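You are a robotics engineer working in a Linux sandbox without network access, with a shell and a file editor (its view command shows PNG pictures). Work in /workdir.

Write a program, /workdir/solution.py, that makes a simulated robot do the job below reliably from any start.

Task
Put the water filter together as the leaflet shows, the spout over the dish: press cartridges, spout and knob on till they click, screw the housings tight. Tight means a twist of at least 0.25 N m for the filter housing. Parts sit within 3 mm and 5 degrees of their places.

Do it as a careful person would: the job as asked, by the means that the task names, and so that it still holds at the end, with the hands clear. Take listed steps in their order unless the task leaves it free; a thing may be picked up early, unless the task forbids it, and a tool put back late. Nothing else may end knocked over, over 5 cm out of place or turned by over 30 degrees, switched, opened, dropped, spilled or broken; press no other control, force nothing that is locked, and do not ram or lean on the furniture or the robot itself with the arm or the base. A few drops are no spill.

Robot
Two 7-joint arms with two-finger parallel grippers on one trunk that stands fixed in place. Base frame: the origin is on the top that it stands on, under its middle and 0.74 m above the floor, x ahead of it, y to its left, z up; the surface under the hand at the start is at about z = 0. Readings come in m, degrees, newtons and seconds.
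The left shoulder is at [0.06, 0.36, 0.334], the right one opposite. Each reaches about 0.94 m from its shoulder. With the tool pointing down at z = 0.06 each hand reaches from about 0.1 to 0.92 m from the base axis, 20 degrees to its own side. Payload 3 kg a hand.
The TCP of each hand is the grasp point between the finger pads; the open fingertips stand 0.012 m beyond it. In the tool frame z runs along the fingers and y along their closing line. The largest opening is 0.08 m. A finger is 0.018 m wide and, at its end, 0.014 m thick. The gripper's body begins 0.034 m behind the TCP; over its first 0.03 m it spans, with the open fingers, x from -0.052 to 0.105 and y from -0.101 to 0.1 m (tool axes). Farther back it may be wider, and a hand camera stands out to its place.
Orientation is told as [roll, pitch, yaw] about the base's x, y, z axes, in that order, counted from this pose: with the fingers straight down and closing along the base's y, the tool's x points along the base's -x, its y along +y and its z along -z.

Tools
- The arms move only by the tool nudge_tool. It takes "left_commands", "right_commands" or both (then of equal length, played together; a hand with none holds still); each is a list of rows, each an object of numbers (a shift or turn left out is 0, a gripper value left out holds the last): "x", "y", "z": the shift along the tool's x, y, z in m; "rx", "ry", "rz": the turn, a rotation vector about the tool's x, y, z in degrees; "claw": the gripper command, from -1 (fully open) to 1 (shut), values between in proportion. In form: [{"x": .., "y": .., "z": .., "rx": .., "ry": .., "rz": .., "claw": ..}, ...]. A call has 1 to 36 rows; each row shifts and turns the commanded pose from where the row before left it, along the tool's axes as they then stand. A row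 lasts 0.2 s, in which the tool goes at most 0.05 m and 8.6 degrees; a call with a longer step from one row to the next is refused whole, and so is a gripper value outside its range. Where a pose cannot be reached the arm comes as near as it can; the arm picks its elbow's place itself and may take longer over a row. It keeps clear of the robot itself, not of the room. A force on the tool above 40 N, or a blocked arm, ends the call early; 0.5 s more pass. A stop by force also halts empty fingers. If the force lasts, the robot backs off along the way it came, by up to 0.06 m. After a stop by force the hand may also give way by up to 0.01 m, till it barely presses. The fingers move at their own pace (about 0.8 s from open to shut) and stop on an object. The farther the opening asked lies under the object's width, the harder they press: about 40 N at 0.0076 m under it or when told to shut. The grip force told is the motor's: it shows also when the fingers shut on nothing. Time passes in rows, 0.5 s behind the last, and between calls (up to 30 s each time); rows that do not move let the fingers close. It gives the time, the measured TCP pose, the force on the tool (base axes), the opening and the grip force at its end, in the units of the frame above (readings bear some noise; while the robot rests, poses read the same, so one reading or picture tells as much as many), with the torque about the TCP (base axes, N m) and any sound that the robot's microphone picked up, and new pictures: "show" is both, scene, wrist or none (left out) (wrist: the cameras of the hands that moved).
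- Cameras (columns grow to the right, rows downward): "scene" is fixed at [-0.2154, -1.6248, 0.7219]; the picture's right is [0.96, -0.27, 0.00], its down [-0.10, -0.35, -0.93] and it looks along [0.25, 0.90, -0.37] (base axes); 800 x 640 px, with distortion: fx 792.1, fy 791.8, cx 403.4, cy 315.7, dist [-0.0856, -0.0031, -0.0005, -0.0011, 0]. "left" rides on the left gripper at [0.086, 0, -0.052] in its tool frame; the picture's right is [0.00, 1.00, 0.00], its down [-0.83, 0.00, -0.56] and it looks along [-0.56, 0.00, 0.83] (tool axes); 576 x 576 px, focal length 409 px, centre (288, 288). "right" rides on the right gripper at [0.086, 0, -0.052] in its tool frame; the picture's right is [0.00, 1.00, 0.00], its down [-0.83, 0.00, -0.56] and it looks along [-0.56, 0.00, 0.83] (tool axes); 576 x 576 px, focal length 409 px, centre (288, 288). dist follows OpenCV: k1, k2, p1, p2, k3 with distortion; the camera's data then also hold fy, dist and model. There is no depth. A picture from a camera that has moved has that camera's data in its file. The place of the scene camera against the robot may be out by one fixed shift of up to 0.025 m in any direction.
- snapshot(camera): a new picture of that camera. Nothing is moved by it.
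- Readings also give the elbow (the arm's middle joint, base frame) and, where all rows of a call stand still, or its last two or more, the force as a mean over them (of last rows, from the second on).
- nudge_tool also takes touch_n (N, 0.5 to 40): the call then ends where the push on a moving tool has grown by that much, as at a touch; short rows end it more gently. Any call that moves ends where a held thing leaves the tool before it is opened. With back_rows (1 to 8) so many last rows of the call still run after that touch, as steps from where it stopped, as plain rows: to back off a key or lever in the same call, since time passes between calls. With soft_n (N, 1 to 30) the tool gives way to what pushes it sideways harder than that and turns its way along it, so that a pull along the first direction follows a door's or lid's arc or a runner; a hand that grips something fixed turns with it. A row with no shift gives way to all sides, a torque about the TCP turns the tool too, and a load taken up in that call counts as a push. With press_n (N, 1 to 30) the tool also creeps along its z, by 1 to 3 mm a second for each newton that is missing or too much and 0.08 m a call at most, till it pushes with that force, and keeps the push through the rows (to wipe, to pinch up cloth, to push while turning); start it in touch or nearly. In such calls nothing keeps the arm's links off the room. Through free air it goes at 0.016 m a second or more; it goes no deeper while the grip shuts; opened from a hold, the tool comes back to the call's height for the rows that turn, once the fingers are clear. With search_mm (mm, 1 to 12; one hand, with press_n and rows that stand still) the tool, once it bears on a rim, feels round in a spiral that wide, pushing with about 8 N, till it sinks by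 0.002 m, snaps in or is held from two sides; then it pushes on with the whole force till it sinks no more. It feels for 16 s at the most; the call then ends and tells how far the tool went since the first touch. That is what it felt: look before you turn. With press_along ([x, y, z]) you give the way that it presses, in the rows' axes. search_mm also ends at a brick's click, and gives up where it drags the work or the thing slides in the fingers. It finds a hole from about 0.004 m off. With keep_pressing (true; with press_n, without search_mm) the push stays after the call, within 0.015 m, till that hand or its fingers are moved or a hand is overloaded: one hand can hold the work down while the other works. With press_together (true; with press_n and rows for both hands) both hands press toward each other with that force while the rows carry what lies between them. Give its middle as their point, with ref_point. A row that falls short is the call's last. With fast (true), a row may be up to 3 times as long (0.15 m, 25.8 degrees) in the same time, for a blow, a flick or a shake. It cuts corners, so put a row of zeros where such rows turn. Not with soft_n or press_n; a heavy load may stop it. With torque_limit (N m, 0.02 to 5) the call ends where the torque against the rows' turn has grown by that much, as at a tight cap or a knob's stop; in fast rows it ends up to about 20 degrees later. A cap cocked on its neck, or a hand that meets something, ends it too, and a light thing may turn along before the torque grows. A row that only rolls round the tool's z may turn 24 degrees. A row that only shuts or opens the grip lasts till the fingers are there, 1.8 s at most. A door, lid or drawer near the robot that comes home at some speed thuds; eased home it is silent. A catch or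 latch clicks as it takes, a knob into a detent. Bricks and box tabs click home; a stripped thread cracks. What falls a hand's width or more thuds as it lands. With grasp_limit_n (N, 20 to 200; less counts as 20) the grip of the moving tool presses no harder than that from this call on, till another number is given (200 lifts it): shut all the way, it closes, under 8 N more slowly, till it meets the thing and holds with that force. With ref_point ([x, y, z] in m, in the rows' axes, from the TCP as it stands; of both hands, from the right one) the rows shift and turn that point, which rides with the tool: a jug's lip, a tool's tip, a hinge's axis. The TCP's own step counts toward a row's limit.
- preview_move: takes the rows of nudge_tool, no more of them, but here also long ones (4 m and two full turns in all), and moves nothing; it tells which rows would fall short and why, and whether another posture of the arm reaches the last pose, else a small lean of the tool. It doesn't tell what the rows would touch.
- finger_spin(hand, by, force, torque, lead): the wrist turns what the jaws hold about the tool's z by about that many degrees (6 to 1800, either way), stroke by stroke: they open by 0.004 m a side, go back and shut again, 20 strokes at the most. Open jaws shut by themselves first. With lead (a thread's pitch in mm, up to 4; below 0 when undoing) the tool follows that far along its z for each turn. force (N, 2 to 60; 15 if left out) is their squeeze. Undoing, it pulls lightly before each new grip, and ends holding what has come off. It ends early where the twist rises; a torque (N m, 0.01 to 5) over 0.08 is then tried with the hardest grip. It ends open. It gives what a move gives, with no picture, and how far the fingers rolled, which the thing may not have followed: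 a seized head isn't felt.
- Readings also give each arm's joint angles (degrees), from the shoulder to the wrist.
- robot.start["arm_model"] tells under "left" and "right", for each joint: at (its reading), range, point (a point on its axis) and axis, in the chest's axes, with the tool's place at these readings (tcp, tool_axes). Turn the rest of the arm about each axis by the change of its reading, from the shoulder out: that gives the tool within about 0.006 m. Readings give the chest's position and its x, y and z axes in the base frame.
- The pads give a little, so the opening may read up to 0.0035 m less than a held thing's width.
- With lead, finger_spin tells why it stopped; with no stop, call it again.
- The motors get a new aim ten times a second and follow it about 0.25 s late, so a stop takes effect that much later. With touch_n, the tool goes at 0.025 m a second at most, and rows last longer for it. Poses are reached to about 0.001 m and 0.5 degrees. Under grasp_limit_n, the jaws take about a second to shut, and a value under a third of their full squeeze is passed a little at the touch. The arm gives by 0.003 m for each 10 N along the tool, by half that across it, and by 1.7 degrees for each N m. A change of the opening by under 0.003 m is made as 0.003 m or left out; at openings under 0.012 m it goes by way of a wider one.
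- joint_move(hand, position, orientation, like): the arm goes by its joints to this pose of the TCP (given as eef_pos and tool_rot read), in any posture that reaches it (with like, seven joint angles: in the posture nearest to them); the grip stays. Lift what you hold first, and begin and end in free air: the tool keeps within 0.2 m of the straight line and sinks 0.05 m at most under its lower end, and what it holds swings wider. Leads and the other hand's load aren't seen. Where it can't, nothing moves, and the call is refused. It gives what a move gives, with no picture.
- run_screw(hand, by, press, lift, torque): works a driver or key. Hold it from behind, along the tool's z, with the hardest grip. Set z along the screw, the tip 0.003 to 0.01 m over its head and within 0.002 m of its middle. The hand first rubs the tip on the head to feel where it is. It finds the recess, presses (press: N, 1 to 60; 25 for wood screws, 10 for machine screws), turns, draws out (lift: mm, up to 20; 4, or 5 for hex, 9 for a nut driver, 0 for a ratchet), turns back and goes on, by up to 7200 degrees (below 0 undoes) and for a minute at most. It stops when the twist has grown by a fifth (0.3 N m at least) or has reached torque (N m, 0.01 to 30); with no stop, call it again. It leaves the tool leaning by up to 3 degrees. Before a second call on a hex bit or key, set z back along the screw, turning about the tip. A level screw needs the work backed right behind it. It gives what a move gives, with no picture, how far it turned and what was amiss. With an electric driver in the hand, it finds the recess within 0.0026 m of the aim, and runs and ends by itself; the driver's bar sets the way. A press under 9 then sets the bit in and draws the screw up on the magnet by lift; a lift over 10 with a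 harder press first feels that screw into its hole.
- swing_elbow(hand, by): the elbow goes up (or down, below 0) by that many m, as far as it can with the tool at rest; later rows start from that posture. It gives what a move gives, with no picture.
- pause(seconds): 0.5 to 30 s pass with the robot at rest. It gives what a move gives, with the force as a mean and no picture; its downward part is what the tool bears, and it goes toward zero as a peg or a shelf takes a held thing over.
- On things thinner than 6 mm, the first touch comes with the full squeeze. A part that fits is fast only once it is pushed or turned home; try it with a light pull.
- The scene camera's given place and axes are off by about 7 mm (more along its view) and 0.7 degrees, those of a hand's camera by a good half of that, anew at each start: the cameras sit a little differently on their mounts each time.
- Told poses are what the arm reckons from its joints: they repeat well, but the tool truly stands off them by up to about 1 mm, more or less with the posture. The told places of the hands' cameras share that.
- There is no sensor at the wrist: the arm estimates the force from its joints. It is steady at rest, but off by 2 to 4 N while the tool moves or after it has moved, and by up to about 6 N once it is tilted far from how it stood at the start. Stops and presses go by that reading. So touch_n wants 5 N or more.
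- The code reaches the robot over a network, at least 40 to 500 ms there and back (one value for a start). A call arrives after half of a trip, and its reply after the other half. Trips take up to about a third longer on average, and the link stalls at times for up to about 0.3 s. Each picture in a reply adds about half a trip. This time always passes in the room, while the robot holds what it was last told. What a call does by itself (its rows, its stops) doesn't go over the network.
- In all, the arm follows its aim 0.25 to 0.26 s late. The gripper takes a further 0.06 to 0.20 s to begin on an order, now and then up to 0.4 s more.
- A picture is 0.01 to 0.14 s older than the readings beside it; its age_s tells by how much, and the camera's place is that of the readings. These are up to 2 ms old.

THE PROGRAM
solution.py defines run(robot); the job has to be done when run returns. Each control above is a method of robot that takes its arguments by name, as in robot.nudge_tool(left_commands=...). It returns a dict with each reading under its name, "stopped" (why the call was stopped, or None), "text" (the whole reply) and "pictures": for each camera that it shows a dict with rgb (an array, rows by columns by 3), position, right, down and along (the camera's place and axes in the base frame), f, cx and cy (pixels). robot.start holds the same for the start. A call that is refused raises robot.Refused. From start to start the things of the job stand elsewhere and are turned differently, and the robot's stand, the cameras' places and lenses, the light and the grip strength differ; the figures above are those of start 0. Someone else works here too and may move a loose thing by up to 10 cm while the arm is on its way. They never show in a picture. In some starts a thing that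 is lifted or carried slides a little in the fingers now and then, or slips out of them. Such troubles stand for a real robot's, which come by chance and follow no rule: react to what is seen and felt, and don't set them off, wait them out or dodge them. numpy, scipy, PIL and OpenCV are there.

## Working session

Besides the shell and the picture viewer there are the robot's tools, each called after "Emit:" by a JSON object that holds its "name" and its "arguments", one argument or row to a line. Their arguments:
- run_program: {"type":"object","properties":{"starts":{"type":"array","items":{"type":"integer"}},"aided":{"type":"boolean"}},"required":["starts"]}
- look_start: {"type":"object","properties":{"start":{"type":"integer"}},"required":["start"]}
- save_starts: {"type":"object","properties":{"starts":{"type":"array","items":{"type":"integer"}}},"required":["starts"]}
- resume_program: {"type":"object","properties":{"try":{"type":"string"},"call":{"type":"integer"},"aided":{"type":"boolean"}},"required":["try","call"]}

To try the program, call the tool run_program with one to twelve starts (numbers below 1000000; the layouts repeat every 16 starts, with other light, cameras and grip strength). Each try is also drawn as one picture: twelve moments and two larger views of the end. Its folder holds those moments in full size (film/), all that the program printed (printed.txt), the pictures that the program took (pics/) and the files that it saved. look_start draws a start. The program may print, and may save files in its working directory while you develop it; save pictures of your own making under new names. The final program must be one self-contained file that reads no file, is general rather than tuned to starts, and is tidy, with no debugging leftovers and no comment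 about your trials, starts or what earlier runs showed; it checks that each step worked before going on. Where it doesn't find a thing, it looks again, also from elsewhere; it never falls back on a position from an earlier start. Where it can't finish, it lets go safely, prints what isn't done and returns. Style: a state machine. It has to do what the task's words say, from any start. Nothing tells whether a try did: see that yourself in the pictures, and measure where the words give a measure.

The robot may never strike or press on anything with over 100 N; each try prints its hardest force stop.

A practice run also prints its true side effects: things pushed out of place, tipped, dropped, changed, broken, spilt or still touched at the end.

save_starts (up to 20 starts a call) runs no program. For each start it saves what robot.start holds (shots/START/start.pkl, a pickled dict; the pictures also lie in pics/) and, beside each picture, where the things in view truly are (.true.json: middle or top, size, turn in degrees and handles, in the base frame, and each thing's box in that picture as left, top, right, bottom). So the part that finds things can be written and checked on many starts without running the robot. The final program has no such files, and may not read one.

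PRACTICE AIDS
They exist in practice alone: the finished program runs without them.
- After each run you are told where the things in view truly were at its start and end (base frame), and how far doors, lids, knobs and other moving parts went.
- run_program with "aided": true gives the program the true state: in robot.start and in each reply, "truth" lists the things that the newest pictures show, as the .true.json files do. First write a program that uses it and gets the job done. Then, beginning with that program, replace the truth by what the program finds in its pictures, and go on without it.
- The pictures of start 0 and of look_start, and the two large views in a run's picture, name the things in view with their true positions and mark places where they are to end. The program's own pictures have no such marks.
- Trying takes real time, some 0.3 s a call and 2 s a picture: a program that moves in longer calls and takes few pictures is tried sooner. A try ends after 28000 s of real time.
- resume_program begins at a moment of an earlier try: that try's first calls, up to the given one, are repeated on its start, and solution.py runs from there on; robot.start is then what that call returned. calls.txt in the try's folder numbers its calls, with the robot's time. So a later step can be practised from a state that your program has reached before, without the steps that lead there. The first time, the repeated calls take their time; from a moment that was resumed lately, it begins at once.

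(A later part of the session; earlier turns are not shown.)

```bash
cd /workdir && cat src/70_job.py
```

```text
# ---------------------------------------------------------------------------
# The job, as a state machine. Each state is a method that returns the next state.
# ---------------------------------------------------------------------------
class State(Enum):
    SURVEY = auto()
    CHOOSE = auto()
    APPROACH = auto()
    GRASP = auto()
    PUSH = auto()
    TAMP = auto()
    CARRY = auto()
    ALIGN = auto()
    SET_DOWN = auto()
    FIT = auto()
    PRESS = auto()
    SCREW = auto()
    RELEASE = auto()
    CHECK = auto()
    REVIEW = auto()
    LOOK_AGAIN = auto()
    RECOVER = auto()
    LEAVE = auto()
    END = auto()


MOST_SETBACKS, MOST_PLANS = 40, 120
TIGHT, LEAST_TURN = 0.5, 720
# Where the left camera stops to see the whole table (x, y, z, heading, lean); the right one mirrors it.
SURVEY_STOPS = ((0.30, 0.62, 0.50, 40, 42), (0.45, 0.36, 0.52, 0, 34), (0.38, 0.22, 0.50, -10, 52),
                (0.27, 0.08, 0.48, -60, 34), (0.42, 0.06, 0.52, -90, 34), (0.38, -0.10, 0.50, -20, 34),
                (0.40, 0.0, 0.50, 40, 34))


def survey_pose(side, x, y, z, heading, lean):
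    rotation = turn(2, side * heading) @ turn(1, lean) @ TOOL_DOWN
    return moved(rotation, [x, side * y, z] - origin(rotation @ Camera.MOUNT))


class Job:
    def __init__(self, robot):
        self.robot, self.world = robot, World()
        self.arms = [Arm(robot, hand) for hand in ("left", "right")]
        self.planner = Planner(self.world, self.arms)
        self.arm = self.plan = self.hold = self.place = self.goal = self.missing = self.last_seen = None
        self.setbacks = self.plans = self.dead_ends = 0
        self.replans = self.failed_tries = 0

    def run(self):
        state = State.SURVEY
        while state is not State.END:
            try:
                state = getattr(self, state.name.lower())()
            except Exception as trouble:
                state = self.setback(trouble, State.END if state is State.LEAVE else State.RECOVER)
            if self.setbacks > MOST_SETBACKS and state is not State.END:
                state = State.LEAVE
        for seat in self.world.open_seats():
            print(f"Not done: a {seat.shape.name} isn't fitted.")

    def setback(self, trouble, state):
        self.setbacks += 1
        print(f"Setback: {trouble}")
        return state

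    # Moving and looking.

    def send_home(self, arm):
        if arm.parked:
            return
        self.arm = arm
        route = self.planner.way_home(arm)
        arm.stuck = True
        if route:
            arm.follow(route)
        else:
            arm.go(in_the_open(arm.pose, LEVELS[-2]))
            arm.hop(arm.easiest(arm.park))
        arm.stuck = False

    def call_on(self, arm):
        """Gives the table to this arm."""
        for other in self.arms:
            if other is not arm:
                self.send_home(other)
        self.arm = arm

    def start_out(self, arm, goal, route, width=None):
        self.call_on(arm)
        self.goal = goal
        if width is not None:
            arm.grip(width)
        arm.follow(route, goal)

    def look_at(self, point, distance, count, leans=(0, 17, 34), arms=None):
        """Pictures of a point from several sides."""
        views = []
        for _ in range(count):
            found = self.planner.viewpoint(arms or self.arms, point, distance, leans, views)
            if found:
                self.start_out(*found)
                views.append(self.arm.look())
        return views

    def sweep(self, offset):
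        """Pictures of the whole table from high above it."""
        views = []
        for arm in self.arms:
            self.call_on(arm)
            self.send_home(arm)
            arm.grip(0.08)
            relief = find_hop(arm, arm.pose, arm.posture, arm.park, arm.park, hand_balls(0.08), self.planner.solids())
            if relief and arm.chain.strain(arm.posture) > 1.0:
                arm.follow(relief)
            for stop in SURVEY_STOPS:
                arm.travel(line(arm.pose, moved(survey_pose(arm.side, *stop), offset), 0.045), exactly=False)
                views.append(arm.look())
        return views

    def miss(self, part, place):
        """Gives up the part's known pose, to look for it round the place."""
        self.missing, self.last_seen, part.seat = part, place, None
        part.put(None)
        return State.LOOK_AGAIN

    def lose(self, part, trouble):
        return self.setback(f"the {part.shape.name} {trouble}", self.miss(part, part.middle))

    # The states.

    def survey(self):
        """Finds the base, the cameras' errors and all that is loose."""
        world, first = self.world, self.world.base.pose is None
        if first:
            for arm in self.arms:
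                arm.go(raised(arm.pose, arm.park[2, 3]), 0.045)
        views = self.sweep(0.03 * np.array([0, (self.dead_ends + 1) % 3 - 1, 0]))
        if first:
            world.find_base(views)
            if world.base.pose is None:
                return self.dead_end("the base isn't found")
        for thing in world.things[1:]:
            if thing.seat is None:
                thing.put(None)
        world.search(views)
        if first:
            world.read_labels(views)
            for arm in self.arms[::-1]:
                views += self.look_at(carry(world.base.pose, np.array([[0, 0.03, DECK]]))[0], 0.22, 3, (0,), [arm])
            world.base.put(calibrate(views, world.base.pose, world.solids(world.base))[0])
            for thing in world.things[1:]:
                if thing.pose is not None:
                    thing.put(world.settle(thing, thing.pose, views)[0])
        return State.CHOOSE

    def dead_end(self, trouble):
        self.dead_ends += 1
        self.planner.failures.clear()
        return self.setback(trouble, State.SURVEY if self.dead_ends < 4 else State.LEAVE)

    def choose(self):
        world = self.world
        self.plans += 1
        if self.plans > MOST_PLANS:
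            return State.LEAVE
        if not world.open_seats():
            return State.REVIEW
        if not world.due():
            return self.dead_end(f"no {world.open_seats()[0].shape.name} is found")
        self.plan = self.planner.next_plan()
        if self.plan is None:
            return self.dead_end(f"there is no way to the {world.due()[0].shape.name}")
        return State.TAMP if isinstance(self.plan, Tamp) else State.APPROACH

    def approach(self):
        """Brings the hand over the part and makes sure that it still lies as planned."""
        plan, world = self.plan, self.world
        arm, part = plan.arm, plan.part
        self.start_out(arm, plan.tool, plan.route, plan.opening)
        if isinstance(plan, Transfer) and not arm.in_reach(plan.onward.legs[0]):
            raise Halt("the way on is out of reach")
        view, planned = arm.look(), part.pose
        pose, support = world.refit(part, planned, [view])
        found_again = part is self.missing and length(part.middle - self.last_seen) < 0.004
        if support < 0.3 and not found_again or self.replans > 3:
            self.replans = 0
            self.planner.note_failure(arm, plan.tool)
            return self.lose(part, "isn't where it was")
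        if support >= 0.3:
            part.put(pose)
            world.orient(part, [view])
        self.goal = part.pose @ invert(planned) @ plan.tool
        self.replans += 1
        if differ(self.goal, plan.tool, 0.006 * self.replans, 6 * self.replans):
            return State.CHOOSE
        self.replans = 0
        arm.go(moved(self.goal, APPROACH * UP))
        if arm.feel(self.goal) > 0.003:
            raise Halt("the fingers met something")
        return State.PUSH if isinstance(plan, Push) else State.GRASP

    def grasp(self):
        arm, plan = self.arm, self.plan
        arm.grip(0)
        if not arm.holds(plan.grip.width):
            raise Halt(f"the {plan.part.shape.name} isn't in the fingers")
        self.hold, self.place, self.failed_tries, arm.clicked = plan.grip.tool, plan.part.pose, 0, False
        if plan.part.shape is HOUSING and plan.target.seat and plan.target.seat is self.world.stuck_on(plan.part):
            self.place = self.world.seat_pose(plan.target.seat)
            return State.SCREW
        arm.go(moved(self.goal, APPROACH * UP), 0.015)
        return State.CARRY

    def push(self):
        arm, plan = self.arm, self.plan
        start, way = origin(arm.pose), unit(plan.offset)
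        plan.part.set_aside += 1
        arm.feel(moved(self.goal, plan.offset), force=15)
        place = plan.part.middle + origin(arm.pose) - start
        arm.go(moved(arm.pose, -0.008 * way))
        arm.rise(APPROACH)
        return self.miss(plan.part, place)

    def tamp(self):
        arm, plan = self.plan.arm, self.plan
        self.start_out(arm, plan.tool, plan.route, plan.opening)
        arm.go(plan.tool)
        arm.feel(moved(plan.tool, -0.028 * UP), 0.003, 12)
        arm.go(moved(plan.tool, 0.03 * UP))
        plan.part.seat = plan.seat
        plan.part.put(self.world.seat_pose(plan.seat))
        return State.CHECK

    def carry(self):
        """Brings the part over its target; where that keeps going wrong, over the table, to be taken anew."""
        arm, plan, planner = self.arm, self.plan, self.planner
        solids = planner.solids(plan.part)
        wanted = [] if self.failed_tries > (2 if plan.target.seat else 5) else [plan.target]
        fallbacks = [] if self.failed_tries > 5 else planner.fallbacks(plan.part, solids)
        for target in itertools.chain(wanted, fallbacks):
            costs = planner.placings(arm, plan.part, self.hold, plan.grip, target, solids)
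            found = planner.carry_route(arm, plan.part, self.hold, plan.grip, target, costs, solids)
            if found:
                plan.target, (self.place, route) = target, found
                self.goal = self.place @ self.hold
                arm.follow(route, self.goal)
                return State.ALIGN
        planner.note_failure(arm, plan.tool)
        self.put_down_here()
        return self.lose(plan.part, "can't be carried on")

    def align(self):
        """Sees how the part sits in the fingers, and where its seat is in the same picture."""
        arm, part, seat, world = self.arm, self.plan.part, self.plan.target.seat, self.world
        if not arm.holds(self.plan.grip.width):
            raise Halt(f"the {part.shape.name} has left the fingers")
        view, planned = arm.look(), self.goal
        pose, support = locate(part.shape, arm.pose @ invert(self.hold), [view], [], IN_HAND, arm.pose)
        if support > 0.3:
            self.hold = invert(pose) @ arm.pose
        self.goal = self.place @ self.hold
        if differ(self.goal, planned, 0.012, 8):
            return self.setback(f"the {part.shape.name} has slid in the fingers", State.CARRY)
        if seat is None:
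            return State.SET_DOWN
        blockers = world.solids(part) + [solid.placed(pose) for solid in part.shape.solids]
        base, support = fit(BASE, world.base.pose, [view], blockers, NEARLY_FIXED, search=0.003)
        if support > 0.4:
            self.goal = moved(self.goal, origin(base @ shift(*seat.place)) - origin(world.seat_pose(seat)))
        return State.FIT

    def set_down(self):
        """An early touch is tried again elsewhere; if it comes there too, the part hangs lower than it seems."""
        arm, part = self.arm, self.plan.part
        arm.go(moved(self.goal, self.plan.target.hover * UP))
        if self.lower(0.02, -0.006) > 0.008 and not self.failed_tries:
            raise Halt("the place isn't free")
        part.set_aside += upright(part.pose) == upright(self.place)
        part.put(self.place)
        arm.grip(max(self.plan.grip.width + 0.004, 0.012), 1.6)  # The part stops rocking between the fingers.
        self.let_go()
        return State.CHECK

    def lower(self, near, last):
        """Lowers the held part till it touches or is so far above its goal, slowly once near. Returns its height."""
        if self.arm.feel(moved(self.goal, near * UP), 0.004, 6) < 0.002:
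            self.arm.feel(moved(self.goal, last * UP), 0.0015, 6)
        return self.height()

    def height(self):
        """How far the held part still is above its goal."""
        return self.arm.pose[2, 3] - self.goal[2, 3]

    def put_down_here(self):
        self.arm.feel(moved(self.arm.pose, -self.arm.pose[2, 3] * UP))
        self.plan.part.put(self.arm.pose @ invert(self.hold))
        self.let_go()

    def let_go(self):
        self.hold = None
        self.arm.grip(release_width(self.plan.grip))
        self.arm.go(backed(self.arm.pose, RETREAT), 0.015)

    def fit(self):
        """Lowers the part onto its seat, feeling for the way in where it stays on a rim."""
        arm, shape, seat = self.arm, self.plan.part.shape, self.plan.target.seat
        arm.go(moved(self.goal, seat.hover * UP))
        if self.lower(0.025, 0 if shape is RING else -0.002) > seat.entered and shape is not RING:
            arm.press(10, search_mm=4)
        if shape not in (RING, HOUSING, DISH):
            return State.PRESS
        if self.height() > seat.entered:
            raise Halt(f"the {shape.name} doesn't go onto its seat")
        return State.SCREW if shape is HOUSING else State.RELEASE

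    def press(self):
        """Presses harder and harder till the part clicks; with more than a steady push only past the rims."""
        arm = self.arm
        for force in (15, 22, 30, 30):
            if not arm.clicked:
                arm.press(force)
        for step in (0.0008, 0.0016, 0.003):
            if not arm.clicked and self.height() < self.plan.target.seat.entered:
                arm.feel(moved(arm.pose, -0.024 * UP), step, 40)
        if not arm.clicked:
            raise Halt(f"the {self.plan.part.shape.name} doesn't click")
        return State.RELEASE

    def screw(self):
        """Screws the housing down tight. One that gets tight too soon, or not at all, is taken off again."""
        arm, start, turned, tight = self.arm, self.height(), 0, False
        for _ in range(3):
            if not tight:
                more, tight = arm.twist(1100, TIGHT)
                turned += more
        if tight and turned > LEAST_TURN and start - self.height() > 0.003:
            return State.RELEASE
        arm.twist(-1400, 2 * TIGHT)
        raise Halt("the housing doesn't screw down")

    def release(self):
        part, seat = self.plan.part, self.plan.target.seat
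        part.seat = seat
        part.put(moved(self.place, -seat.let_go * UP))
        self.let_go()
        return State.CHECK

    def check(self):
        """Looks whether the part stays where it was let go."""
        part, world = self.plan.part, self.world
        if part.seat and part.shape not in (RING, DISH):
            if world.sits(part, [self.arm.look()]) or world.sits(part, self.look_at(part.middle, 0.25, 2)):
                return State.CHOOSE
            return self.lose(part, "doesn't stay on its seat")
        pose, support = world.settle(part, part.pose, [self.arm.look()])
        if support < 0.3:
            return self.lose(part, "isn't where it was put")
        if part.seat and length(origin(pose) - origin(part.pose)) < 0.003 and pose[2, 2] > 0.996:
            return State.CHOOSE
        part.put(pose)
        if part.seat:
            part.seat = None
            return self.setback(f"the {part.shape.name} isn't on its seat", State.CHOOSE)
        return State.CHOOSE

    def review(self):
        """Looks whether the parts that a hand could have knocked off are still in their places."""
        world = self.world
        views = self.look_at(carry(world.base.pose, np.array([[*RECESS, 0.06]]))[0], 0.3, 3, (0, 17))
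        for part in world.parts:
            if views and part.shape in (DISH, SPOUT, KNOB) and not world.sits(part, views):
                return self.lose(part, "has left its seat")
        return State.LEAVE

    def look_again(self):
        """Looks for what is missing where it was last seen; if it seems to be well off from there, once more there."""
        part, place = self.missing, self.last_seen
        for _ in range(2):
            part.put(None)
            views = self.look_at(place, 0.36, 3, (17, 34))
            if views:
                self.world.search(views)
            if part.pose is None:
                return State.SURVEY
            if part.seat or length((part.middle - place)[:2]) < 0.1:
                break
            place = part.middle
        return State.CHOOSE

    def recover(self):
        """Draws the hand back after a move that went wrong."""
        arm = self.arm
        if self.goal is not None:
            self.planner.note_failure(arm, self.goal)
        self.goal = None
        if self.hold is not None and arm.holds(self.plan.grip.width):
            if arm.clicked and self.plan.target.seat:
                return State.RELEASE
            self.failed_tries += 1
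            arm.feel(raised(arm.pose, (self.place @ self.hold)[2, 3] + self.plan.target.hover), force=30)
            return State.CARRY
        dropped, self.hold = self.hold, None
        if self.plan and arm is self.plan.arm:
            arm.grip(self.plan.opening)
        arm.feel(raised(arm.pose, min(arm.pose[2, 3] + APPROACH, 0.25)), force=30)
        if self.plan is None or self.plan.part.pose is None:
            return State.SURVEY
        if dropped is not None:
            self.plan.part.put(arm.pose @ invert(dropped))
        if self.plan.part.seat or length(origin(arm.pose) - self.plan.part.middle) > 0.15:
            return State.CHOOSE
        return self.miss(self.plan.part, self.plan.part.middle * [1, 1, 0])

    def leave(self):
        """Puts down what is still held and takes both hands away."""
        if self.hold is not None:
            self.put_down_here()
        for arm in self.arms:
            self.send_home(arm)
        return State.END


def run(robot):
    Job(robot).run()
```

```bash
cd /workdir && cat src/66_planning.py
```

```text
# ---------------------------------------------------------------------------
# Planning what to move next, with which hand and where to.
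# ---------------------------------------------------------------------------
AWKWARD = 6.5
STRADDLE = 0.05
HEADINGS = turn(2, np.arange(0, 360, 15))


@dataclass
class Target:
    """The poses at which a part may be let go, their costs, and from how far above it is lowered."""
    places: np.ndarray
    costs: np.ndarray
    hover: float
    seat: Seat = None


@dataclass
class Transfer:
    arm: Arm
    part: Thing
    tool: np.ndarray
    grip: Grip
    opening: float
    target: Target
    route: Route
    onward: Route


@dataclass
class Push:
    arm: Arm
    part: Thing
    tool: np.ndarray
    offset: np.ndarray
    route: Route
    opening: float = 0.0


@dataclass
class Tamp:
    arm: Arm
    part: Thing
    tool: np.ndarray
    seat: Seat
    route: Route
    opening: float = STRADDLE


def grip_frames(part):
    """The poses of the part that its grips refer to. A leaning ring is taken at its high side and levelled so."""
    if part.shape is SPOUT:
        return part.pose[None]
    frames = respun(part.pose) @ HEADINGS
    if part.shape is not RING or not 0.5 < part.pose[2, 2] < 0.985:
        return frames
    walls = frames @ shift(0, *RING_WALL)
    walls = walls[np.argsort(-walls[:, 2, 3])[:3]]
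    level = spin(2, np.arctan2(-walls[:, 0, 1], walls[:, 1, 1]))
    return moved(level, origin(walls) - 0.001 * UP) @ invert(shift(0, *RING_WALL))


def slid(part, offset):
    """Where a push leaves the part. The spout swings round to trail behind its hook."""
    if part.shape is not SPOUT:
        return moved(part.pose, offset)
    loop, angle = origin(part.pose @ SPOUT.loop), np.angle(complex(*part.pose[:2, 2]) / complex(*offset[:2]))
    swing = 2 * math.atan(math.tan(angle / 2) * math.exp(-length(offset) / 0.11)) - angle
    return moved(spin(2, swing) @ moved(part.pose, -loop), loop + offset)


def in_the_hook(part, tools):
    """The tools with their shut fingertips in the spout's hook, just above the table, and a cost for each."""
    tools = moved(tools, origin(part.pose @ SPOUT.loop) * [1, 1, 0] - origin(backed(tools, -0.008)))
    return moved(tools, (0.0015 - tips_height(tools, 0))[:, None] * UP), 0


def behind(part, way, tools):
    """The tools with their shut fingertips near the middle of a cylinder's rear end, and a cost for each."""
    tools = moved(tools, part.middle - origin(backed(tools, -0.008)))
    balls = carry_balls(tools, hand_balls(0))
    axis = part.pose[:3, 2] * np.sign(part.pose[:3, 2] @ way)
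    ahead = (balls[..., :3] - part.middle) @ axis
    off_axis = balls[..., :3] - part.middle - ahead[..., None] * axis
    hollow = part.shape is HOUSING and part.pose[:3, 2] @ way > 0
    middle, half_width = (part.shape.radius, 0.003) if hollow else (0, part.shape.radius)
    meets = np.abs(length(off_axis) - middle) < balls[..., 3] / 2 + half_width
    ahead = np.where(meets, ahead + balls[..., 3], -1)
    first = ahead > ahead.max(1, keepdims=True) - 0.001
    off_centre = length((off_axis * first[..., None]).sum(1) / first.sum(1)[:, None] * [1, 1, 0.3])
    back = part.shape.height / 2 + 0.006 + np.maximum(ahead.max(1), 0)
    return moved(tools, -back[:, None] * axis), 150 * off_centre


def release_width(grip):
    return min(grip.width + (0.01 if grip.fits else 0.024), 0.08)


def tightness(balls, tools, solids, offsets):
    """A cost for how closely the hand passes the solids at these poses, and shifted from them; infinite on contact."""
    costs = np.zeros(len(tools))
    for offset in offsets:
        live = np.flatnonzero(np.isfinite(costs))
        gaps = clearance(solids, carry_balls(offset(tools[live]), balls), 0.015)
        costs[live] += np.where(gaps.min(-1, initial=1) > 0.0003, 0.04 * ((1 - gaps / 0.015) ** 2).sum(-1), np.inf)
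    return costs


def from_above(top):
    return [lambda tools, rise=rise: moved(tools, rise * UP) for rise in (0, 0.012, top / 2, top)]


def backing_off():
    return [lambda tools, distance=distance: backed(tools, distance) for distance in (0, 0.02, RETREAT)]


def arm_costs(arm, tools, costs, solids, most=100):
    """Adds the strain of the best clear posture to the lowest costs; the others become infinite."""
    reach = length(origin(backed(tools, 0.207)) - arm.chain.shoulder)
    costs = np.where((reach > 0.18) & (reach < 0.8) & ~near_body(tools), costs, np.inf)
    best = np.argsort(costs + 4 * np.maximum(np.abs(reach - 0.52) - 0.15, 0))[:min(most, np.isfinite(costs).sum())]
    total = np.full(len(tools), np.inf)
    if len(best):
        postures = arm.chain.solve(tools[best], 30)
        strains = arm.chain.strain(postures)
        usable = np.isfinite(strains) & (strains <= np.sort(strains, 1)[:, 15:16])
        usable[usable] = clearance(solids, arm.link_balls(postures[usable])).min(-1) > 0
        strains = np.where(usable, strains, np.inf)
        easiest = np.argsort(strains, 1)[:, :3]
        postures = np.nan_to_num(np.take_along_axis(postures, easiest[..., None], 1))
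        entries = moved(tools[best], APPROACH * UP)
        way_out = np.stack([tools[best], entries, in_the_open(entries, 0)], 1)[:, None]
        on_the_way = arm.chain.strain(arm.chain.follow(postures, way_out)).max(-1)
        total[best] = costs[best] + np.maximum(np.take_along_axis(strains, easiest, 1), on_the_way).min(1)
    return total


def cheapest(costs, count):
    return np.argsort(costs)[:min(count, np.isfinite(costs).sum())]


class Planner:
    def __init__(self, world, arms):
        self.world, self.arms = world, arms
        self.failures, self.dice = [], np.random.default_rng(0)

    def solids(self, *without):
        return self.world.solids(*without) + self.world.bounds()

    def note_failure(self, arm, tool):
        self.failures.append((arm, tool))

    def bad_luck(self, arm, tools):
        """A cost for poses like those that have gone wrong."""
        costs = np.zeros(len(tools))
        for failed_arm, failed in self.failures:
            if failed_arm is arm:
                near = length(origin(tools) - origin(failed)) < 0.02
                costs += 2 * (near & (length(turn_between(failed, tools)) < 0.4))
        return np.where(costs > 5, np.inf, costs)

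    def effort(self, arm, tools):
        return self.bad_luck(arm, tools) + 0.4 * arm.parked + 0.1 * length(turn_between(arm.pose, tools))

    def route(self, arm, entry, end, balls, solids, start=None, posture=None, loaded=False):
        start, posture = (arm.pose, arm.posture) if start is None else (start, posture)
        best = find_route(arm, start, posture, entry, end, balls, solids)
        if best is None or not loaded and best.cost > 3:
            hop = find_hop(arm, start, posture, entry, end, balls, solids)
            if hop is not None and (best is None or hop.cost < best.cost):
                hop.cost += 3 * loaded
                return hop
        return best

    def way_home(self, arm):
        """The route to where the arm waits; from a tight spot, by way of a pose nearby that has one. Or None."""
        balls, solids = hand_balls(arm.width), self.solids()
        route = None if arm.stuck else self.route(arm, arm.park, arm.park, balls, solids)
        if route:
            return route
        steps = self.dice.uniform(-1, 1, (150, 6)) * [0.12, 0.12, 0.05, 0.5, 0.5, 0.5] + [0, 0, 0.05, 0, 0, 0]
        paths = np.array([[moved(arm.pose @ small_motion(share * step * [0, 0, 0, 1, 1, 1]), share * step[:3])
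                           for share in np.arange(1, 9) / 8] for step in steps])
        margin = min(clearance(solids, carry_balls(arm.pose, balls)).min(), 0) - 0.002
        postures, costs = follow_clear(arm, arm.posture, paths, balls, solids, margin)
        for i in np.flatnonzero(costs == 0)[:25]:
            route = self.route(arm, arm.park, arm.park, balls, solids, paths[i, -1], postures[i, -1])
            if route:
                return replace(route, legs=[paths[i]] + route.legs)
        return None

    def ways_to(self, arms, tools, costs, rise, width, solids):
        """Yields an arm, a pose and the route to so far above it, the best first."""
        options = [(cost, arm, tool) for arm in arms for cost, tool in zip(arm_costs(
            arm, tools, costs + self.effort(arm, tools), solids), tools) if np.isfinite(cost)]
        for _, arm, tool in sorted(options, key=lambda option: option[0])[:14]:
            route = self.route(arm, moved(tool, rise * UP), tool, hand_balls(width), solids)
            if route:
                yield arm, tool, route

    def viewpoint(self, arms, point, distance, leans, taken=()):
        """An arm, its pose and its route for a clear view of the point, unlike the views already taken; or None."""
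        solids = self.solids()
        heading, lean, back = grid(np.arange(0, 360, 30), (0, 17, 34, 51, 68), (1, 1.35))
        rotations = turn(2, heading) @ turn(1, lean) @ TOOL_DOWN
        cameras = rotations @ Camera.MOUNT
        eyes = point - (back * distance)[:, None] * cameras[:, :3, 2]
        tools = moved(rotations, eyes - origin(cameras))
        hidden = [any(solid.hides(eye, point[None], 0.06)[0] for solid in solids) for eye in eyes]
        costs = 8.0 * np.array(hidden) + 4 * ~np.isin(lean, leans) + 4 * (back > 1)
        costs += 5 * tightness(hand_balls(0.08) + [0, 0, 0, 0.015], tools, solids, backing_off())
        for view in taken:
            costs += 4 * np.exp(-(length(turn_between(view.tool, tools)) / 1.0) ** 2)
        return next(self.ways_to(arms, tools, costs, 0, 0.08, solids), None)

    # Where a part may go.

    def spots(self, part, room, solids):
        """Free places on the table, spread out, the handiest first."""
        middle = origin(self.world.base.pose)
        points = np.stack(grid(np.arange(0.19, 0.62, 0.02), middle[1] + np.arange(-0.42, 0.53, 0.02), [0.015]), -1)
        solids = [solid for solid in solids if solid is not TABLE] + self.world.ghosts(None)
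        gaps = clearance(solids, np.insert(points, 3, 0, 1), 0.16)
        reach = length(from_column(points))
        costs = 2 * length(points - part.middle) + length(points - middle) + 25 * np.maximum(room + 0.04 - gaps, 0)
        costs += 8 * np.maximum(points[:, 0] - middle[0] - 0.12, 0)  # From back there a part may roll out of reach.
        costs = np.where((gaps > room) & (reach > 0.32) & (reach < 0.62), costs, np.inf)
        chosen = []
        while len(chosen) < 8 and np.isfinite(costs).any():
            i = costs.argmin()
            chosen.append((points[i] * [1, 1, 0], costs[i]))
            costs[length(points - points[i]) < 0.1] = np.inf
        return chosen

    def on_table(self, part, lies, room, solids):
        """The target of setting the part down in the open in one of these ways (pose, cost), best its head near."""
        spots = self.spots(part, room, solids)
        places = np.reshape([moved(HEADINGS @ lie, spot) for spot, _ in spots for lie, _ in lies], (-1, 4, 4))
        costs = np.repeat([cost + extra for _, cost in spots for _, extra in lies], len(HEADINGS))
        if part.shape is not SPOUT:
            head_away = (places[:, :3, 2] * unit(from_column(origin(places)))).sum(1)
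            costs = costs + 2 * np.maximum(head_away + 0.3, 0)
        return Target(places, costs, 0.035)

    def fallbacks(self, part, solids):
        """For a part that can't be brought to its target: the open table, then the place that it came from."""
        yield self.on_table(part, [(UPRIGHT, 0)] + [(lie, 1) for lie, _ in part.shape.lies], 0.07, solids)
        yield Target(part.pose[None], np.zeros(1), 0.035)

    def at_seat(self, seat):
        pose = moved(self.world.seat_pose(seat), seat.let_go * UP)
        places = pose[None] if seat.shape is SPOUT else pose @ HEADINGS
        return Target(places, np.zeros(len(places)), seat.hover, seat)

    def taken(self, part, target, without):
        """Whether another loose part lies in the way down to the seat."""
        solids = [solid for other in self.world.loose() if other not in (part, *without) for solid in other.solids]
        poses = moved(target.places[0], np.linspace(-target.seat.let_go, target.hover, 8)[:, None] * UP)
        return clearance(solids, carry_balls(poses, part.shape.balls)).min() < 0

    # How to hold it at both ends.

    def picks(self, part, grips, solids):
        """The grips that the hand has room for, as arrays: grip's index, tool's pose, opening, cost."""
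        poses = grip_frames(part)
        lifted = carry_balls(moved(part.pose, np.arange(0.006, 0.06, 0.006)[:, None] * UP), part.shape.balls)
        free = clearance(solids, lifted).min() > -0.005 or self.world.stuck_on(part) is not None
        solids, rows = solids + part.solids * (part.shape is SPOUT), []
        for i, grip in enumerate(grips):
            tools = poses @ grip.tool
            usable = (tools[:, 2, 2] < 0.05) & free
            for extra, opening in zip((0, 0.6), grip.openings):
                live = np.flatnonzero(usable)
                costs = tightness(hand_balls(opening), tools[live], solids, from_above(APPROACH)) if len(live) else []
                rows += [(i, tools[k], opening, grip.cost + extra + cost + 3 * abs(tools[k, 2, 1]))
                         for k, cost in zip(live, costs) if np.isfinite(cost)]
                usable[live[np.isfinite(costs)]] = False
        return [np.array(column) for column in zip(*rows)]

    def placings(self, arm, part, hold, grip, target, solids):
        """The cost of each of the target's places for a part that is held so (the tool's pose in its frame)."""
        tools = target.places @ hold
        costs = target.costs + self.bad_luck(arm, tools) + np.where(tools[:, 2, 2] < 0.1, 0, np.inf)
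        costs += np.where(grip.stands | (target.places[:, 2, 2] < 0.8), 0, np.inf)
        costs += 8 * np.maximum(tools[:, 2, 2] + 0.5, 0) * (part.shape is not SPOUT)
        for width, offsets in ((grip.width, from_above(target.hover)), (release_width(grip), backing_off())):
            live = np.isfinite(costs)
            costs[live] += tightness(hand_balls(width), tools[live], solids, offsets)
        if target.seat and part.shape is HOUSING:
            costs += tightness(hand_balls(grip.width + 0.008), tools, solids, from_above(0.02)).max()
        return arm_costs(arm, tools, costs, solids)

    def carry_route(self, arm, part, hold, grip, target, costs, solids, start=None, posture=None):
        """The best place for the held part and the route there, or None."""
        tools = target.places @ hold
        balls = np.vstack([hand_balls(grip.width), carry_balls(invert(hold), part.shape.balls)])
        now = arm.pose if start is None else start
        costs = costs + 0.3 * length(turn_between(now, tools))
        found = []
        for i in cheapest(costs, 10):
            route = self.route(arm, moved(tools[i], target.hover * UP), tools[i], balls, solids, start, posture, True)
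            if route is not None:
                found.append((costs[i] + route.cost, target.places[i], route))
                if len(found) > 2 or found[-1][0] < 2 * costs[i] + 1:
                    break
        return min(found, key=lambda entry: entry[0])[1:] if found else None

    def transfer(self, part, target, without, routed=True, limit=np.inf):
        """The best way to bring the part to the target, or None. Unless routed, tells only whether there is room."""
        solids = self.solids(part, *without)
        grips = [grip for grip in GRIPS[part.shape] if grip.fits or not target.seat]
        picks = self.picks(part, grips, solids)
        if not picks or not len(target.places) or target.seat and self.taken(part, target, without):
            return None
        indices, tools, openings, costs = picks
        placing, options = {}, []
        for arm in self.arms:
            fetching = arm_costs(arm, tools, costs + self.effort(arm, tools), solids, 250)
            usable = 0
            for i in dict.fromkeys(indices[cheapest(fetching, len(fetching))]):
                placing[arm, i] = self.placings(arm, part, grips[i].tool, grips[i], target, solids)
                if np.isfinite(placing[arm, i]).any():
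                    if not routed:
                        return True
                    options += [(fetching[k] + placing[arm, i].min() + 0.3 * rank, arm, k)
                                for rank, k in enumerate(cheapest(np.where(indices == i, fetching, np.inf), 5))]
                    usable += 1
                    if usable > 6:
                        break
        options = sorted((option for option in options if option[0] < limit), key=lambda option: option[0])
        for _, arm, k in options[:20]:
            grip, lifted = grips[indices[k]], moved(tools[k], APPROACH * UP)
            route = self.route(arm, lifted, tools[k], hand_balls(openings[k]), solids + part.solids)
            if route is None:
                continue
            posture = arm.chain.follow(route.posture, straight(tools[k], lifted, 3))[-1]
            costs = placing[arm, indices[k]]
            found = self.carry_route(arm, part, grip.tool, grip, target, costs, solids, lifted, posture)
            if found:
                return Transfer(arm, part, tools[k], grip, openings[k], target, route, found[1])
        return None

    # What can be done with a part.

    def tamp(self, ring, seat, without):
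        """Presses down a ring that sticks round its neck, with one finger on its high side."""
        solids = self.solids(ring, *without)
        tools = self.world.seat_pose(seat) @ HEADINGS @ shift(z=RING.height + 0.012) @ TOOL_DOWN
        costs = 4 * np.abs(tools[:, :2, 0] @ unit(ring.pose[:2, 2]))
        costs += tightness(hand_balls(STRADDLE + 0.002), tools, solids, from_above(APPROACH))
        for arm, tool, route in self.ways_to(self.arms, moved(tools, 0.028 * UP), costs, APPROACH, STRADDLE, solids):
            return Tamp(arm, ring, tool, seat, route)
        return None

    def advance(self, part, without=(), routed=True):
        """Fits an upright part; stands a lying one up; lays one down that stands on its head."""
        if part.shape is RING and self.world.stuck_on(part):
            return self.tamp(part, self.world.stuck_on(part), without)
        if upright(part.pose):
            plans = (self.transfer(part, self.at_seat(seat), without, routed) for seat in self.world.seats_for(part))
            return next((plan for plan in plans if plan), None)
        if part.pose[2, 2] < -0.8:
            lies = [(part.shape.lying, 0)] + [(part.shape.leaning(90 + lean), 2) for lean in (25, -25)]
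        else:
            lies = [(UPRIGHT, 0)] + [(part.shape.leaning(lean), 2) for lean in (25, -25) if part.shape in (KNOB, DISH)]
        target = self.on_table(part, lies, 0.065, self.solids(part, *without))
        limit = np.inf if part.set_aside or part.shape is SPOUT else AWKWARD
        return self.transfer(part, target, without, routed, limit)

    def set_aside(self, part, without=(), routed=True):
        """Moves a part into the open, lying as it does."""
        if part.set_aside > 3:
            return None
        pose = part.pose if part.shape is SPOUT else respun(part.pose)
        lie = max((lie for lie, _ in part.shape.lies), key=lambda lie: lie[2, :3] @ pose[2, :3])
        stands = upright(part.pose) and part.shape is not SPOUT
        room = 0.045 + (part.shape.radius if stands else part.shape.height / 2)
        return self.transfer(part, self.on_table(part, [(lie, 0)], room, self.solids(*without)), without, routed)

    def push(self, part, without=(), routed=True, farthest=0.3, most_skew=15):
        """Slides a lying part till there is room to take it: a cylinder along its axis, the spout by its hook."""
        if part.shape.height < 0.05 or abs(part.pose[2, 2]) > 0.3 or part.set_aside > 6:
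            return None
        solids, probe = self.solids(part, *without), Thing(part.shape)
        axis = unit(part.pose[:3, 2] * [1, 1, 0])
        if part.shape is SPOUT:
            ways = [way for way in HEADINGS[::2, :3, 0] if way @ axis > -0.1]
        else:
            lines = (axis, *self.world.base.pose[:3, :2].T)
            ways = [side * way for way in lines for side in (1, -1) if abs(way @ axis) > np.cos(np.radians(most_skew))]
        for distance in np.arange(0.03, farthest, 0.02):
            for way in list(ways):
                probe.put(slid(part, distance * way))
                ends = moved(np.stack([probe.pose, slid(part, (distance + 0.015) * way)]), 0.004 * UP)
                blocked = clearance(solids, carry_balls(ends, part.shape.balls)).min() < -0.004
                if blocked or probe.middle[0] < 0.08 or abs(probe.middle[1] - self.world.base.middle[1]) > 0.52:
                    ways = [other for other in ways if other is not way]
                elif self.can_take(probe, solids):
                    plan = self.pushing(part, way, distance + (0.025 if part.shape is SPOUT else 0.015), solids)
                    if plan:
                        return plan
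                    ways = [other for other in ways if other is not way]
        return None

    def pushing(self, part, way, distance, solids):
        """The best way to slide the part so far."""
        lean, azimuth, roll = grid((0, 15, 30, 42, 52, 60), np.arange(0, 360, 22.5), np.arange(0, 360, 22.5))
        tools = turn(2, np.degrees(math.atan2(way[1], way[0])) + azimuth) @ turn(1, lean) @ turn(2, roll) @ TOOL_DOWN
        tools = tools[(lean > 0) | (azimuth == 0)]
        tools, costs = in_the_hook(part, tools) if part.shape is SPOUT else behind(part, way, tools)
        along = [lambda tools, share=share: moved(tools, share * distance * way) for share in np.linspace(0.1, 1, 10)]
        costs += (tightness(hand_balls(0), tools, solids + part.solids, from_above(APPROACH))
                  + tightness(hand_balls(0), tools, solids, along) / 3 + 3 * (1 + tools[:, 2, 2]))
        for arm, tool, route in self.ways_to(self.arms, tools, costs, APPROACH, 0, solids + part.solids):
            stroke = line(tool, moved(tool, distance * way))
            _, blocked = follow_clear(arm, route.posture, stroke[None], PALM, solids, 0)
            if not blocked[0]:
                return Push(arm, part, tool, (distance + 0.006) * way, route)
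        return None

    # Which of them comes next.

    def can_take(self, part, solids):
        picks = self.picks(part, GRIPS[part.shape], solids)
        return bool(picks) and any(np.isfinite(arm_costs(arm, picks[1], picks[3], solids)).any() for arm in self.arms)

    def shut_in(self, part):
        """Whether the parts that are fitted before it would leave the hands no room to take it."""
        return not self.can_take(part, self.solids(*self.world.loose()) + self.world.ghosts(part))

    def in_the_way(self, part, action):
        """The fewest loose parts that must go before the action can be done; None if that wouldn't help."""
        others = sorted((other for other in self.world.loose() if other is not part),
                        key=lambda other: -length(other.middle - part.middle))
        if not action(part, others, False):
            return None
        for other in list(others):
            rest = [kept for kept in others if kept is not other]
            others = rest if action(part, rest, False) else others
        return others[::-1]

    def free_up(self, part, actions, depth=2):
        """The first of the actions that can be done, or else the first step toward making room for one."""
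        for action in actions:
            plan = action(part)
            if not plan and depth:
                plans = (self.free_up(other, (self.set_aside, self.push), depth - 1)
                         for other in self.in_the_way(part, action) or [])
                plan = next((plan for plan in plans if plan), None)
            if plan:
                return plan
        return None

    def next_plan(self):
        """Parts that would get shut in come first. Long and skew pushes, which may turn a part, are last resorts."""
        clearing = (self.set_aside, partial(self.push, farthest=0.08), self.push, partial(self.push, most_skew=37))
        due = self.world.due()
        if due[0].shape is not RING:
            for part in self.world.loose():
                plan = self.shut_in(part) and self.free_up(part, clearing)
                if plan:
                    return plan
        due.sort(key=lambda part: (not upright(part.pose), length(part.middle - self.world.base.middle)))
        plans = itertools.chain((self.advance(part) for part in due),
                                (self.free_up(part, (self.advance, *clearing)) for part in due))
        return next((plan for plan in plans if plan), None)
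```

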